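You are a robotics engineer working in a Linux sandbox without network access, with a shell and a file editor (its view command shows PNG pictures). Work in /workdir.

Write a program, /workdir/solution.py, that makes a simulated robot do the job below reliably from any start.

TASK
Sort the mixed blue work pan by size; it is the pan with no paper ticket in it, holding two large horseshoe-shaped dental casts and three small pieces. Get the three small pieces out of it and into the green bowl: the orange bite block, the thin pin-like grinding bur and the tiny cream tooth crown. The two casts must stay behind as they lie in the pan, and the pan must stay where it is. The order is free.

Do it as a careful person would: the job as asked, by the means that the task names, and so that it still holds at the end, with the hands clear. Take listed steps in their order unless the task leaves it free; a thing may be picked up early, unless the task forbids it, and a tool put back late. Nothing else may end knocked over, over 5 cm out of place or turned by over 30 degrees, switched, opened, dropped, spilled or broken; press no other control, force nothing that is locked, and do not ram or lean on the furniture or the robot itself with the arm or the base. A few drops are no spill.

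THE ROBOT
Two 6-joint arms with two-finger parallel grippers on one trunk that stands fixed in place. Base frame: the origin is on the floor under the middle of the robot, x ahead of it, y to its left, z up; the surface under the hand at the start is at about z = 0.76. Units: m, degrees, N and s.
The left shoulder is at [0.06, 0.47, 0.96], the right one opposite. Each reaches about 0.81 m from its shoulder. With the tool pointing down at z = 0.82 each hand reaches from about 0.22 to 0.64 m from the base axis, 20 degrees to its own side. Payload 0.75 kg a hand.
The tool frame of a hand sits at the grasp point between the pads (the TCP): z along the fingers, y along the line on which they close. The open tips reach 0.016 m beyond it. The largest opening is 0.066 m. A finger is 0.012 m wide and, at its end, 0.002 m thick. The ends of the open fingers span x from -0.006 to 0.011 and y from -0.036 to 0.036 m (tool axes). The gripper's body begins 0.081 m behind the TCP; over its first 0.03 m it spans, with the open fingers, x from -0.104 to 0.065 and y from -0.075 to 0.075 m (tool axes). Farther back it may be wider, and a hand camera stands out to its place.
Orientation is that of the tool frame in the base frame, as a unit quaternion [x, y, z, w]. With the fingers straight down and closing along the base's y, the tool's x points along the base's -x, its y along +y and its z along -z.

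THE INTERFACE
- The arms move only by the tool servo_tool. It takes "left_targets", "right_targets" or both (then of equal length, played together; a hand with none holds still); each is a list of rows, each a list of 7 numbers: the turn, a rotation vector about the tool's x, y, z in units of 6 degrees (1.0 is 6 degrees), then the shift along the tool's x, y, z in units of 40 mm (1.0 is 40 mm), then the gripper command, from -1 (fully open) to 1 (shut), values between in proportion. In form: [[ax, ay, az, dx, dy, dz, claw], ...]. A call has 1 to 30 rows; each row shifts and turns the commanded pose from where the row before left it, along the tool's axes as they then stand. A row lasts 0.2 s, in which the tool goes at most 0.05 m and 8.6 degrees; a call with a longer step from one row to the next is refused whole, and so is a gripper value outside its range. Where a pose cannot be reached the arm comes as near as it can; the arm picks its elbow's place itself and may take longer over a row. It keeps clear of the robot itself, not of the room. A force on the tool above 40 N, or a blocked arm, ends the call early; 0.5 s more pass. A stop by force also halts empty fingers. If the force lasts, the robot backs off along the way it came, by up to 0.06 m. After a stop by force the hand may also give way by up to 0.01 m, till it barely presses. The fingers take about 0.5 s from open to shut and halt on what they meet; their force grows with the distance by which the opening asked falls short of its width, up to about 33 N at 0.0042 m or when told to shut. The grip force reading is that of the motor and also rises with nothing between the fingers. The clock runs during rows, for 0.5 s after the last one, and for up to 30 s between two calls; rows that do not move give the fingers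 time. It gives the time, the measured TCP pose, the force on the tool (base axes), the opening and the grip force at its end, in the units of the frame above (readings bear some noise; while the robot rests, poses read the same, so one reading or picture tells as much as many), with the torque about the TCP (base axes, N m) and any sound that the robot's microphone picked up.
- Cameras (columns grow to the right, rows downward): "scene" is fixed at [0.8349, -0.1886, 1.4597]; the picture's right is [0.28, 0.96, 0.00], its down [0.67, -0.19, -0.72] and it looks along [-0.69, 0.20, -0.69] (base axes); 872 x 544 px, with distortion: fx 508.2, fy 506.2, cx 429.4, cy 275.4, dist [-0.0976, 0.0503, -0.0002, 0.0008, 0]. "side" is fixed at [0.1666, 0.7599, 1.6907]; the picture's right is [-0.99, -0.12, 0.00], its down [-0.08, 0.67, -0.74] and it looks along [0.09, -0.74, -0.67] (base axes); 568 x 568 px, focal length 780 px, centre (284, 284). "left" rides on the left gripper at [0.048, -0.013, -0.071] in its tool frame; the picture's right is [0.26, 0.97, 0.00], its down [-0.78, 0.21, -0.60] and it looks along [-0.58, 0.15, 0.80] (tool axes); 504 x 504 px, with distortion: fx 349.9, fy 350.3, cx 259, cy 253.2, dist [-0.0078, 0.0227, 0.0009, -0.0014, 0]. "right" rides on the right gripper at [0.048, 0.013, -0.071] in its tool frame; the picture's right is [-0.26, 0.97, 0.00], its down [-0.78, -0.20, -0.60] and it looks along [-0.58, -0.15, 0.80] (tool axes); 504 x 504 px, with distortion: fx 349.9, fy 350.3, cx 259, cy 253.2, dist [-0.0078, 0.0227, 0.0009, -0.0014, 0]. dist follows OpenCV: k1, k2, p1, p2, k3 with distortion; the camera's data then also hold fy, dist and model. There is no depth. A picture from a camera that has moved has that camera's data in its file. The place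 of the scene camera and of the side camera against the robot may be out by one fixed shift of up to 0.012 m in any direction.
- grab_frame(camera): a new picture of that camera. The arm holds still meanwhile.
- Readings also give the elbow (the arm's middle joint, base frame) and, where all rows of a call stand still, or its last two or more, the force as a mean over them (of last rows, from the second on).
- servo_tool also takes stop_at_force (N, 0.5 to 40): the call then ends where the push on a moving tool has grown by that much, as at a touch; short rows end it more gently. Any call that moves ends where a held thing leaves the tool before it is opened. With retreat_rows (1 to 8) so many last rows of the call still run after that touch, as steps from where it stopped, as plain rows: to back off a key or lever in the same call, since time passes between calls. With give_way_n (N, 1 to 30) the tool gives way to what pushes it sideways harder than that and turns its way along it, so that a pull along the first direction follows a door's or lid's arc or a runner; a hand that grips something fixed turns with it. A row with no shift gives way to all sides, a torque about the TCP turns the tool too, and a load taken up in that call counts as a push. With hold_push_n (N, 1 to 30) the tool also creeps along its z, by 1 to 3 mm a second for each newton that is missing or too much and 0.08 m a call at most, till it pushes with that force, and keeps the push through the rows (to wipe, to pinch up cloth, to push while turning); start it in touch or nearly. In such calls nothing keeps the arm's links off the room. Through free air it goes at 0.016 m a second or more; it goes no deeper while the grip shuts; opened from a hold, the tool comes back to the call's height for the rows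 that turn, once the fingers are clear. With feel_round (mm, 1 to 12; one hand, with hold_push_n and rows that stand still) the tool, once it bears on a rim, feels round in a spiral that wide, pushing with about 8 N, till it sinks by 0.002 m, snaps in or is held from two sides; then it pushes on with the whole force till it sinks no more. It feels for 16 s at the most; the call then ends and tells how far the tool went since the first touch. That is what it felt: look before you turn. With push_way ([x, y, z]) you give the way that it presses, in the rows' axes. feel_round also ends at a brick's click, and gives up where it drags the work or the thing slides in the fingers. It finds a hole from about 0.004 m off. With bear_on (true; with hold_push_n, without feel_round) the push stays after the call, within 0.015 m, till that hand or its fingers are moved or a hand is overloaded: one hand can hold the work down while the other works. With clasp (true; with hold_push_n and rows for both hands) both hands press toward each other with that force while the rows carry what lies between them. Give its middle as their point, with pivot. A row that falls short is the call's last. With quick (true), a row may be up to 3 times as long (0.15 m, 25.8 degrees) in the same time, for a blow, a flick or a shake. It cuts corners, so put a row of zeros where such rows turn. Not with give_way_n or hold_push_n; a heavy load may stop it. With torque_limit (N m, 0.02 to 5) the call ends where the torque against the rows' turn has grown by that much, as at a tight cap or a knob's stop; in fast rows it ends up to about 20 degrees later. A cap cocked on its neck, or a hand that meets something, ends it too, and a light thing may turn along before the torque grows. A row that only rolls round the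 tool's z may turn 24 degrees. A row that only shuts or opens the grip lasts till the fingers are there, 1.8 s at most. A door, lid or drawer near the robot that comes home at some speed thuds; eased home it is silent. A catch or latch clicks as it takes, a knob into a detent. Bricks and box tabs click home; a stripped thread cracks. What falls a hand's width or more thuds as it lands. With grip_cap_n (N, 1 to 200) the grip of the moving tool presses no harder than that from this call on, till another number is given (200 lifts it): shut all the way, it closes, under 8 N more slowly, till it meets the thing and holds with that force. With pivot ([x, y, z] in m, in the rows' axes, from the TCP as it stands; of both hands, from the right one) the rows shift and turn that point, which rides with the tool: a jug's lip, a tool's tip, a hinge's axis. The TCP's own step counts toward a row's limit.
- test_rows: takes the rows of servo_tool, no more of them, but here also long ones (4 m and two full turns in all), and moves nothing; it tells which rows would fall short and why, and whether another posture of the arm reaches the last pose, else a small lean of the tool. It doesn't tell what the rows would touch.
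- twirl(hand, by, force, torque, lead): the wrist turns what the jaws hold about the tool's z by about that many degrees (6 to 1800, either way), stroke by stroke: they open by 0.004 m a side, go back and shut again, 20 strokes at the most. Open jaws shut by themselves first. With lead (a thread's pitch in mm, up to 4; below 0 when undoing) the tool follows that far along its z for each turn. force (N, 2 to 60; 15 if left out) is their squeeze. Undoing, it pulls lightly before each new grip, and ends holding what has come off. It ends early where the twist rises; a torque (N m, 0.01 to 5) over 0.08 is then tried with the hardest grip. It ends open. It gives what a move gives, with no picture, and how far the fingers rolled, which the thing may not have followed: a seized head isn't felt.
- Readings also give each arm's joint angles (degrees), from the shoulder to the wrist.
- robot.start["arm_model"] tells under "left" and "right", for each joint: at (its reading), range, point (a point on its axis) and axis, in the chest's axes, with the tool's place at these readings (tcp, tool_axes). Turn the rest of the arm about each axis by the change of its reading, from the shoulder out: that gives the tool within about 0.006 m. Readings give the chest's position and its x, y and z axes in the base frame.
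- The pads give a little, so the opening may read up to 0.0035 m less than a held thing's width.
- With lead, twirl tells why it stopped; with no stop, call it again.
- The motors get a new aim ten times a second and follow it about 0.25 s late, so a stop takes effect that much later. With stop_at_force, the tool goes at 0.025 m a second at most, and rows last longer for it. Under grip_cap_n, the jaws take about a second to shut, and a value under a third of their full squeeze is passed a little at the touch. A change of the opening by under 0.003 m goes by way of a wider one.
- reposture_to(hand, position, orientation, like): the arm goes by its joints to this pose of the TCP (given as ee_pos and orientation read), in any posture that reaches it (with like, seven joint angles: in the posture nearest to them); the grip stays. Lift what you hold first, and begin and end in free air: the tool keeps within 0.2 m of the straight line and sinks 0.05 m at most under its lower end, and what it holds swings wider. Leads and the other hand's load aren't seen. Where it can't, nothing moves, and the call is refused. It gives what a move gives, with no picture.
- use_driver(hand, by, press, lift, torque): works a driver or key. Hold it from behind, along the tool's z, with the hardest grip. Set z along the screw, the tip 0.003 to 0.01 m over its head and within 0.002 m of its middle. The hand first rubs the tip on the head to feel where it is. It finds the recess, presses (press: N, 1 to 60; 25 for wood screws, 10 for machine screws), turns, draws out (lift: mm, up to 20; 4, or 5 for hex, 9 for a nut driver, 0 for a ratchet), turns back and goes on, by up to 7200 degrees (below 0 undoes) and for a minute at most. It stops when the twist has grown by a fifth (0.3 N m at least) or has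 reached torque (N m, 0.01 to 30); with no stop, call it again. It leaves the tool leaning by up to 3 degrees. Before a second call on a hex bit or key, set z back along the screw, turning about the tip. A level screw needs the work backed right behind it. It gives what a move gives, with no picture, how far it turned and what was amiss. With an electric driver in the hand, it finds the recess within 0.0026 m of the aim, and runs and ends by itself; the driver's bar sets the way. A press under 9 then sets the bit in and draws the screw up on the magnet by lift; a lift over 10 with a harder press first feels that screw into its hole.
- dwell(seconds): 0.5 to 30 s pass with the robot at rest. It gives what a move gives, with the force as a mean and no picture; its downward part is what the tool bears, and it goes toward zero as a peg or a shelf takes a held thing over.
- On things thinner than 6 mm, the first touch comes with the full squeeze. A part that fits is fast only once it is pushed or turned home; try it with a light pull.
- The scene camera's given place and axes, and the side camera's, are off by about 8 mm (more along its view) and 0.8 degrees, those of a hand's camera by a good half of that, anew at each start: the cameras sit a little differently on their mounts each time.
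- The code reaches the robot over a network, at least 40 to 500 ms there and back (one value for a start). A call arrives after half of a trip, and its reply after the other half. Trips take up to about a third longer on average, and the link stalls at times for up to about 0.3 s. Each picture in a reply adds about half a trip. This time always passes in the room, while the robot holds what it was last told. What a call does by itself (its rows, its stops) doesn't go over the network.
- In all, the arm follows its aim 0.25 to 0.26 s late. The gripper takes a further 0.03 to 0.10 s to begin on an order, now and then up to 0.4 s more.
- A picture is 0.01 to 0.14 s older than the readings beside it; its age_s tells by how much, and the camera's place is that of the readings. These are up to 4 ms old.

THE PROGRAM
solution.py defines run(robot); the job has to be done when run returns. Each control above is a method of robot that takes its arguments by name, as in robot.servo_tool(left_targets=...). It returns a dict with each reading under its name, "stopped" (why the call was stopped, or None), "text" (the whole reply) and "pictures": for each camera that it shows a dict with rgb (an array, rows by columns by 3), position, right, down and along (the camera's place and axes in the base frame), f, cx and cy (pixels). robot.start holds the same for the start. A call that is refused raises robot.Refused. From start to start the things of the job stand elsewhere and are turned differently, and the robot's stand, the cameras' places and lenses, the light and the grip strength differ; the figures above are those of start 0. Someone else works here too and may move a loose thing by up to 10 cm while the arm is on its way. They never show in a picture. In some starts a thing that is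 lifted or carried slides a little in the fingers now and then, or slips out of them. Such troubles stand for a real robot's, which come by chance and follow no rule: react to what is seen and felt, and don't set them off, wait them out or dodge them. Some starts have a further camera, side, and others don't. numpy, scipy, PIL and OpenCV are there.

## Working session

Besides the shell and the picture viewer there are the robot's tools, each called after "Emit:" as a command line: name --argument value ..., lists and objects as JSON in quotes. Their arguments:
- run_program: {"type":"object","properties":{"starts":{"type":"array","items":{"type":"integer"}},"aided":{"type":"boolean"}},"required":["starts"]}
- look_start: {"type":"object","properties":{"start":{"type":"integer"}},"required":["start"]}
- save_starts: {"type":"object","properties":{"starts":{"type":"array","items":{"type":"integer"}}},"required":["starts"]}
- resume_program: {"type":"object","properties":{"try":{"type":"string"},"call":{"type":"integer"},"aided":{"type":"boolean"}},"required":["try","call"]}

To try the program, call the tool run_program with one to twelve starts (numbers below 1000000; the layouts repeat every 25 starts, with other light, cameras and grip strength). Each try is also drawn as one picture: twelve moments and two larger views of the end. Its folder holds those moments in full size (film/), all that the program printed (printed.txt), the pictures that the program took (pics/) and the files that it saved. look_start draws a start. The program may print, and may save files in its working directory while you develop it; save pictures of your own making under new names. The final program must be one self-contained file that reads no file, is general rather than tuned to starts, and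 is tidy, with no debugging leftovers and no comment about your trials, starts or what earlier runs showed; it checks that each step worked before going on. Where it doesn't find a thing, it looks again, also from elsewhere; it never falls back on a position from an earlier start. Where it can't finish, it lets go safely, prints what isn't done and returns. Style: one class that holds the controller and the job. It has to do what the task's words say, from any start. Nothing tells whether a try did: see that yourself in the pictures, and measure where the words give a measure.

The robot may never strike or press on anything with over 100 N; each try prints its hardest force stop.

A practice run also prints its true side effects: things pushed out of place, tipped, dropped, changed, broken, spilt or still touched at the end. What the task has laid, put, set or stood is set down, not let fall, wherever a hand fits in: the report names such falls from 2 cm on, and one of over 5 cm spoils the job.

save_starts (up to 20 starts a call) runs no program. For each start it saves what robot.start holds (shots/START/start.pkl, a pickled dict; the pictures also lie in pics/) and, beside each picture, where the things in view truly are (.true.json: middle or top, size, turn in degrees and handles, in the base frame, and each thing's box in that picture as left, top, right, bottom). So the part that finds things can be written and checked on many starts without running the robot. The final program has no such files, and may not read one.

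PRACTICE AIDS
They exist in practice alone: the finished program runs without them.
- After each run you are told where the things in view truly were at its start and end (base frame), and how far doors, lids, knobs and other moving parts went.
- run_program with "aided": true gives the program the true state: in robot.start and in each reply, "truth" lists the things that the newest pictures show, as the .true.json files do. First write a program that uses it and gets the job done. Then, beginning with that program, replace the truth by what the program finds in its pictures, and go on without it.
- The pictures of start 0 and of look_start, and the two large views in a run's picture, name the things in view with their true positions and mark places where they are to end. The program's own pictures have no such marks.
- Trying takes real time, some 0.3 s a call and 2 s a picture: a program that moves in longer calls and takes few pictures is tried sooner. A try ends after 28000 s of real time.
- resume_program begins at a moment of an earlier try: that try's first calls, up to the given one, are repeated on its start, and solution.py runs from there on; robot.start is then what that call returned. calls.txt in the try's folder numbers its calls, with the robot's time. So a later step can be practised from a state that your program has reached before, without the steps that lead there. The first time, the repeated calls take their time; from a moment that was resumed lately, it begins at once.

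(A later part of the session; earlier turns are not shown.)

```bash
cd /workdir; dev/mk.sh; cp dev/core.py solution.py; cp dev/core.py dev/final_v9.py; sed -n 140,350p src/p2_est.py
```

```text
            table = np.vstack([step_table(e.image, e.pixels, e.normals, reach, width)
                               for e in edges]).clip(0, 1)
            tries = self.random.multivariate_normal(mean, shape, 2500)
            columns = np.clip((tries @ effect.T).round().astype(int) + reach, 0, 2 * reach)
            score = table[np.arange(len(table)), columns].sum(1) - 0.5 * (tries ** 2).sum(1)
            best = tries[np.argsort(-score)[:100]]
            mean, shape = best.mean(0), 1.3 * np.cov(best.T)
        state[index] += root @ mean
        return state

    @staticmethod
    def match(edges, reach):
        """Move the edge points' pixels onto the edges in the picture; drop those that find none."""
        offset, size = strongest_step(edges.image, edges.pixels, edges.normals, reach, 3)
        if edges.outline:
            rough = edges.pixels + offset[:, None] * edges.normals
            offset += strongest_step(edges.fine, rough, edges.normals, 3, 2)[0]
        found = size > edges.least
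        edges.pixels = (edges.pixels + offset[:, None] * edges.normals)[found]
        edges.points, edges.normals = edges.points[found], edges.normals[found]

    def fit(self, view, things):
        """A Kalman update on the outlines of these things: state, covariance and, for each thing,
        how many of its outline's points fit and how many were in view."""
        free = self.unhidden(view)
        makers = [{"pan": self.pan_edges, "bowl": self.bowl_edges}[thing] for thing in things]
        index = np.concatenate([STATE[part] for part in (view.camera, view.camera + " arm", *things) if part in STATE])
        state = self.rough_fit(view, [e for make in makers for e in make(view, self.state, free)], index)
        prior = information = inv(self.covariance)
        for reach in (12, 7, 4, 4):
            edges = [e for make in makers for e in make(view, state, free)
                     if len(e.points) and (reach < 7 or e.outline)]
            expected = [len(e.points) for e in edges]
            support = {thing: (0, 0) for thing in things}
            if not edges:
                return self.state, self.covariance, support
            for e in edges:
                self.match(e, reach)
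            offsets, jacobian = self.linearise(view, edges, state, index)
            noise, origin = max(0.8, reach / 4), state
            for _ in range(5):
                left = offsets + jacobian @ (state - origin)
                weighted = jacobian.T / (4 * (noise ** 2 + left ** 2))
                information = prior + weighted @ jacobian
                state = state - np.linalg.solve(information, weighted @ left + prior @ (state - self.state))
        fits = np.split(abs(left) < (4 if view.camera in HANDS else 1.5), np.cumsum([len(e.points) for e in edges]))
        for e, fit, count in zip(edges, fits, expected):
            if e.outline:
                support[e.thing] = (fit.sum(), count)
        return state, inv(information), support

    def fit_mount(self, view):
        """Find how the hand's camera sits, from the outline of the dark fingers in all views so far."""
        arm = self.arms[view.camera]
        a, b, c, d, e = FINGER + (0, view.opening / 2, 0)
        lines = [(b + 0.04 * (a - b), b + 0.6 * (a - b)), (c + 0.1 * (d - c), c + 0.9 * (d - c)),
                 (d + 0.05 * (e - d), d + 0.55 * (e - d))]
        points, along = line_points(lines, 0.003)
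        points, along, outward = (np.vstack([x, x * (1, -1, 1)]) for x in (points, along, points - (a + c + e) / 3))
        normals = outward_normals(view.picture, arm.mount, points, along, outward)[:, None]
        image = 2 * view.rgb.max(2) - view.rgb.min(2)
        steps = []
        for shifts in np.array_split(MOUNT_SHIFTS, 4):
            pixels = project(view.picture, arm.mount, points[:, None] - shifts)
            steps.append(np.nan_to_num(sample(image, pixels + 2 * normals) - sample(image, pixels - 2 * normals)))
        steps = np.hstack(steps)
        arm.mount_votes = votes = arm.mount_votes + (steps / (abs(steps) + 60)).sum(0)

        near = norm(MOUNT_SHIFTS - MOUNT_SHIFTS[votes.argmax()], axis=1) < 0.003
        weights = near * (votes - votes.max() + 0.1 * abs(votes.max())).clip(0) ** 2
        shift = weights @ MOUNT_SHIFTS / weights.sum()
        gain = self.covariance[:, STATE[view.camera][3:]] / MOUNT_SPREAD ** 2
        self.state, arm.mount_shift = self.state + gain @ (shift - arm.mount_shift), shift

    def loosen(self, part, spread):
        """Allow for a change of this much in a part of the state."""
        self.covariance[STATE[part], STATE[part]] += np.square(spread)

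    def reset(self, part, value, spread):
        self.state, self.covariance = self.state.copy(), self.covariance.copy()
        self.state[STATE[part]] = value
        self.covariance[STATE[part]] = self.covariance[:, STATE[part]] = 0
        self.loosen(part, spread)

    def guess(self, thing, views):
        """Where the silhouette of the bowl, or of a blue pan that holds something orange, best
        covers its colour in the views; None if no view shows that colour on the bench."""
        if thing == "bowl":
            corners = [(r * np.cos(a), r * np.sin(a), z) for a in np.radians(np.arange(0, 360, 20))
                       for r, z in ((0.03, 0), (BOWL_RADII[2], BOWL_HEIGHTS[2]), (BOWL_RIM, BOWL_HEIGHT))]
        else:
            corners = [(x, y, z) for x in (-PAN_RIM, PAN_RIM) for y in (PAN_LIP, *np.linspace(PAN_SLOPE, PAN_END, 7))
                       for z in (0, pan_wall_height(y))]
        maps, seeds = [], []
        for view in views:
            camera, picture = self.camera_pose(view), view.picture
            mask = filled(view.green if thing == "bowl" else view.blue)
            orange = np.clip(4 * warmth(view.rgb) - 0.4, 0, 1)
            worth = mask - 0.4 + 5 * mask * orange * (thing == "pan")
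            maps.append((picture, camera, (worth * self.unhidden(view))[::2, ::2].astype(np.float32)))
            _, _, stats, middles = cv2.connectedComponentsWithStats(mask)
            for i in 1 + np.argsort(-stats[1:, cv2.CC_STAT_AREA])[:3]:
                pixel = (middles[i] - (picture["cx"], picture["cy"])) / picture["f"]
                ray = camera[:3, :3] @ np.r_[pixel, 1]
                point = camera[:3, 3] + ray * (TABLE + 0.04 - camera[2, 3]) / min(ray[2], -1e-3)
                if stats[i, cv2.CC_STAT_AREA] > 500 and norm(point[:2]) < 0.75:
                    seeds.append(point[:2])

        def score(place):
            points = apply(frame((0, 0, place[2]), (place[0], place[1], TABLE)), corners)
            total = 0
            for picture, camera, worth in maps:
                ahead = points[(points - camera[:3, 3]) @ camera[:3, 2] > 0.03]
                if len(ahead):
                    hull = cv2.convexHull((project(picture, camera, ahead) / 2).round().astype(np.int32))
                    inside = cv2.fillConvexPoly(np.zeros_like(worth), hull, 1)
                    scale = norm(points.mean(0) - camera[:3, 3]) / picture["f"]
                    total += np.vdot(inside, worth) * min(scale, 0.0015) ** 2
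            return total

        def climb(place):
            best = score(place)
            for size in (8, 4, 2, 1):
                steps = size * np.diag([0.003, 0.003, 0.02])[:len(STATE[thing])]
                for _ in range(6):
                    value, near = max(((score(place + s), place + s) for s in (*steps, *-steps)),
                                      key=lambda pair: pair[0])
                    if value <= best:
                        break
                    best, place = value, near
            return best, place[:len(STATE[thing])]

        yaws = [0] if thing == "bowl" else np.radians(np.arange(0, 360, 20))
        starts = sorted((np.r_[seed, yaw] for seed in seeds for yaw in yaws), key=score)[-8:]
        return max(map(climb, starts), key=lambda pair: pair[0])[1] if starts else None

    def locate(self, thing, views):
        """Search the whole bench for the pan or the bowl; True if its outline fits somewhere.
        What is known of its place is kept, unless the outline fits clearly better elsewhere."""
        before, known = (self.state, self.covariance), self.state[STATE[thing]]

        def fitted(start):
            self.reset(thing, start, BOWL_SPREAD if thing == "bowl" else PAN_SPREAD)
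            total = 0
            for view in views:
                state, covariance, support = self.fit(view, [thing])
                fitting, expected = support[thing]
                if fitting >= max(10, 0.3 * expected):
                    self.state, self.covariance, total = state, covariance, total + fitting
            result = SimpleNamespace(total=total, state=self.state, covariance=self.covariance)
            self.state, self.covariance = before
            return result

        guess = self.guess(thing, views)
        if guess is None:
            return False
        best = max(map(fitted, [guess] if thing == "bowl" else [guess, guess + (0, 0, np.pi)]), key=lambda r: r.total)
        moved = True
        if known.any():
            near = fitted(known)
            best = best if best.total > 1.2 * near.total + 5 else near
            moved = (abs(wrapped(best.state[STATE[thing]] - known)) > PAN_SPREAD[:len(known)]).any()
        found = best.total >= (12 if thing == "bowl" else 35)
        if found and moved:
            self.state, self.covariance = best.state, best.covariance
        return found

    def survey_bench(self, things, views=()):
        """Find these things afresh with the fixed cameras and the given views."""
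        cameras = [c for c in FIXED_CAMERAS if c in self.robot.start["pictures"]]
        views = [self.grab(camera) for camera in cameras] + list(views)
        return all([self.locate(thing, views) for thing in things])

    def look(self, hand):
        """Take a picture with the hand's camera and correct the estimates by it. Whatever a view
        from above the rims does not show where it was is searched for."""
        view, arm = self.grab(hand), self.arms[hand]
        if arm.seen_at is None:
            shift = np.zeros((3, len(self.state)))
            shift[:, STATE[hand + " arm"]] = self.forward(hand, view.joints)[1][:3] / TIP_SPREAD
            self.covariance = inv(inv(self.covariance) + shift.T @ shift)
        else:
            self.loosen(hand + " arm", 0.003 + 0.02 * np.minimum(abs(view.joints - arm.seen_at), 0.3))
        arm.seen_at = view.joints

        if view.opening > 0.013 and not arm.holds:
            self.fit_mount(view)
        self.follow(view)
        lost = [thing for thing, (fitting, expected) in view.support.items() if fitting < 0.5 * expected - 1.5]
        if lost and self.tips(hand)[2, 3] > TABLE + BOWL_HEIGHT:
            self.survey_bench(lost, [view])
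            self.follow(view)
        return view

    def follow(self, view):
        """Correct the estimates by a view, allowing for a nudge if that fits it clearly better,
        unless a thing is plainly not where it was. The view keeps how well each thing fits."""
        before = self.covariance.copy()
        state, covariance, support = self.fit(view, ["pan", "bowl"])
        doubtful = [thing for thing, (fitting, expected) in support.items() if fitting < 0.85 * expected - 2]
        if doubtful:
            for thing in doubtful:
                self.loosen(thing, PAN_SPREAD if thing == "pan" else BOWL_SPREAD)
            nudged = self.fit(view, ["pan", "bowl"])
            self.covariance = before
            if sum(nudged[2][thing][0] - support[thing][0] for thing in support) >= 5:
                state, covariance, support = nudged
        if all(expected < 15 or fitting >= 0.4 * expected for fitting, expected in support.values()):
            self.state, self.covariance = state, covariance
        view.support = support
```

```bash
cd /workdir; cat src/p3_det.py; ls runs/023_start210/pics | head -20; cat runs/023_start210/pics/$(ls runs/023_start210/pics | grep json | sed -n 8p)
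```

```text
    # ---- The pieces ----

    def plan_view(self, view, thing, height):
        """The picture laid flat on a level over the floor of the pan or the bowl, with a map of
        where that level is in view."""
        x, y = np.meshgrid(*(np.arange(-half, half, CELL) for half in PLAN_SIZE[thing]))
        points = np.dstack([x, y, 0 * x + height + FLOOR[thing]])
        camera = self.camera_pose(view, thing)
        eye, pixels = camera[:3, 3], project(view.picture, camera, points)
        shown = (sample(self.unhidden(view), pixels, 0) > 0.99) & (unit(points - eye) @ camera[:3, 2] > 0.6)
        if thing == "pan":
            limit = np.array([PAN_IN, PAN_FLOOR_END, 1])
            rays = (points.clip(-limit, limit) - eye).reshape(-1, 3)
            for half_width in (PAN_IN + 0.0005, PAN_RIM):
                shown &= pan_hit(eye, rays, half_width).reshape(x.shape) > 0.999
            shown &= sample(cv2.dilate(cv2.erode(view.green, disc(9)), disc(14)), pixels, 0) < 0.5
            inside = (abs(points) < limit).all(2)
        else:
            inside = np.hypot(x, y) < BOWL_RADII[1]
        rgb = cv2.remap(view.rgb, pixels.astype(np.float32), None, cv2.INTER_LINEAR,
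                        borderMode=cv2.BORDER_REPLICATE)
        return SimpleNamespace(rgb=rgb, shown=shown, inside=inside, places=points[..., :2])

    @staticmethod
    def large_things(plan):
        """A mask for each large patch on the pan's floor that is not blue and, unlike glare, has sharp edges."""
        red, _, blue = cv2.split(plan.rgb)
        around = cv2.morphologyEx(blue, cv2.MORPH_CLOSE, disc(20))
        grey = (red + 5) / (blue + 5)
        mask = (((red > 0.72 * blue) & (blue < 0.88 * around)) | (red > blue + 6)
                | (grey > cv2.morphologyEx(grey, cv2.MORPH_OPEN, disc(20)) + 0.3))
        mask = cv2.morphologyEx(mask.astype(np.uint8), cv2.MORPH_CLOSE, disc(3))
        cores = cv2.morphologyEx(mask * (plan.shown & plan.inside), cv2.MORPH_OPEN, disc(4))
        count, labels, stats, _ = cv2.connectedComponentsWithStats(cores)
        patches = [labels == i for i in range(1, count) if stats[i, cv2.CC_STAT_AREA] * CELL ** 2 > 3e-4]
        sharpness = cv2.morphologyEx(plan.rgb, cv2.MORPH_GRADIENT, disc(3)).max(2)
        edge = cv2.erode(cores, disc(1)) < cores
        return [patch for patch in patches if np.percentile(sharpness[patch & edge], 40) > 14]

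    def beside_piece(self, name, x, y):
        """How far these places in the pan lie outside the piece's footprint."""
        spot = self.spots[name]
        length, width, _ = spot.stance.size
        offset = (x - spot.place[0] + 1j * (y - spot.place[1])) * np.exp(-1j * spot.angle)
        return np.maximum(abs(offset.real) - length / 2, abs(offset.imag) - width / 2)

    def map_casts(self, view):
        """Add the large pale things in this view to the map of what the fingers must avoid."""
        plan = self.plan_view(view, "pan", CAST_HEIGHT / 2)
        if "bite block" in self.spots:
            plan.inside &= self.beside_piece("bite block", *cv2.split(plan.places)) > 0.006
        cast = np.zeros_like(plan.shown)
        for patch in self.large_things(plan):
            if np.median(warmth(plan.rgb[patch])) < 0.28:
                cast |= patch
        self.cast_votes = np.clip(self.cast_votes + 2.0 * cast - plan.shown, -0.5, 1.5) * plan.inside
        self.cast_distance = CELL * cv2.distanceTransform((self.cast_votes <= 0).astype(np.uint8), cv2.DIST_L2, 3)

    def outline_scores(self, name, probes, thing, plans, angles):
        """For each angle and every second cell, how well the piece's outline stands out there.
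        Its probes on the piece are to be paler and greyer than those on the floor beside them; the
        bur, which mirrors what is round it, may also show as a thin line of any colour."""
        layers = []
        for plan in plans:
            red, green, blue = cv2.split(plan.rgb)
            own, other, share = (blue, (red + green) / 2, 0.7) if thing == "pan" else (green, red, 1.0)
            thin = abs(plan.rgb - cv2.medianBlur(plan.rgb.astype(np.uint8), 15)).max(2)
            cues = [share * other - own, 200 * (other + 5) / (own + 5), 1.5 * cv2.GaussianBlur(thin, (0, 0), 1.2)]
            layers.append(np.where(plan.shown, cues, np.nan))
        on_piece = np.min(layers, 0)[[0, 1, 2, 1]]
        on_floor = on_piece.copy()
        on_floor[3] = np.minimum(on_floor[3], 145)
        if thing == "pan" and name != "bite block":
            for patch in self.large_things(plans[-1]):
                on_floor[3, patch] = np.inf
        on_piece, on_floor = shifter(on_piece), shifter(on_floor)

        scores = np.zeros((len(angles), *plans[0].shown[::2, ::2].shape), np.float32)
        for score, angle in zip(scores, angles):
            for probe in probes:
                on, *beside = (np.array(probe) @ frame((0, 0, angle))[:2, :2].T / CELL).round().astype(int)
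                paler, greyer, thinner, grey_enough = on_piece(on) - reduce(np.maximum, map(on_floor, beside))
                if name == "bur":
                    contrast = np.maximum(np.minimum(np.maximum(paler, greyer), grey_enough), thinner).clip(-5)
                else:
                    contrast = np.minimum(paler, grey_enough).clip(-5)
                score += np.where(np.isnan(contrast), 0.25, contrast / (abs(contrast) + 12))
        return scores / len(probes)

    def matches(self, view, name, stance, thing):
        """The places in the pan or the bowl that look most like the piece in this stance: each with its
        angle, its margin over a sure find and whether it also has the piece's own colour. Bright light
        bleaches the block's large face, so the clearer its outline, the less colour is asked of it."""
        plans = [self.plan_view(view, thing, height) for height in stance.levels]
        angles = np.radians([0] if name == "crown" else np.arange(0, 180, 5))
        scores = self.outline_scores(name, stance.probes, thing, plans, angles)
        places, best = plans[0].places[::2, ::2], scores.max(0) * plans[0].inside[::2, ::2]
        found = []
        while best.max() > FAINT and len(found) < 8:
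            merit = best.max()
            distance = norm(places - places[np.unravel_index(best.argmax(), best.shape)], axis=2)
            best[distance < 0.008 + stance.size[0] / 3] = 0
            weights = (scores[:, distance < 0.008] - merit + 0.1).clip(0) ** 2
            place = weights.sum(0) @ places[distance < 0.008] / weights.sum()
            angle = np.angle(weights.sum(1) @ np.exp(2j * angles)) / 2
            points = place + np.array([probe[0] for probe in stance.probes]) @ frame((0, 0, angle))[:2, :2].T
            colours = sample(plans[-1].rgb, (points[None] + PLAN_SIZE[thing]) / CELL, 0)[0]
            red, green, blue = colours.T
            least_orange = 250 * (0.73 - merit) if stance is PIECES[name].usual else 8
            tinted = {"bur": (green - 0.4 * red - 0.6 * blue)[green > red + 10].max(initial=0) > 4,
                      "crown": np.median(warmth(colours)) < 0.35 and np.median(red - 0.6 * blue) > 0,
                      "bite block": np.median(1.5 * green - 0.5 * red - blue) > least_orange}[name]
            found.append(SimpleNamespace(stance=stance, place=place, sure_at=place, angle=angle,
                                         margin=merit - stance.sure, tinted=tinted))
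        return found

    def candidates(self, view, name, thing):
        """The matches of the piece as it usually lies and, once it may have fallen, in any stance."""
        stances = [PIECES[name].usual] + (PIECES[name].fallen if name in self.disturbed else [])
        return [spot for stance in stances for spot in self.matches(view, name, stance, thing)]

    def sight(self, view, name):
        """Note where the view shows the piece in the pan; False if it does not show it. Where and as
        the piece was last seen clearly a faint outline will do, else it must be beyond doubt."""
        known, rated = self.spots.get(name), []
        for spot in self.candidates(view, name, "pan"):
            near = bool(known) and norm(spot.place - known.sure_at) < 0.012
            same = near and spot.stance is known.stance
            if same and spot.margin < 0:
                spot.angle, spot.sure_at = known.angle, known.sure_at
            if same or (spot.tinted and spot.margin > 0):
                rated.append((spot.margin + 0.1 * near + 0.1 * same, spot))
        if rated:
            self.spots[name] = max(rated, key=lambda pair: pair[0])[1]
        return bool(rated)

000_left.json
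000_left.png
000_right.json
000_right.png
000_scene.json
000_scene.png
000_side.json
000_side.png
006_scene.json
006_scene.png
007_side.json
007_side.png
009_left.json
009_left.png
011_scene.json
011_scene.png
012_side.json
012_side.png
014_left.json
014_left.png
{"position": [0.8507, -0.1932, 1.4232], "right": [0.3896, 0.921, 0.0], "down": [0.6074, -0.2569, -0.7517], "along": [-0.6923, 0.2928, -0.6595], "f": 517.9, "cx": 429.4, "cy": 275.4, "fy": 515.9, "dist": [-0.0976, 0.0503, -0.0002, 0.0008, 0], "model": "radial", "age_s": 0.027}
```

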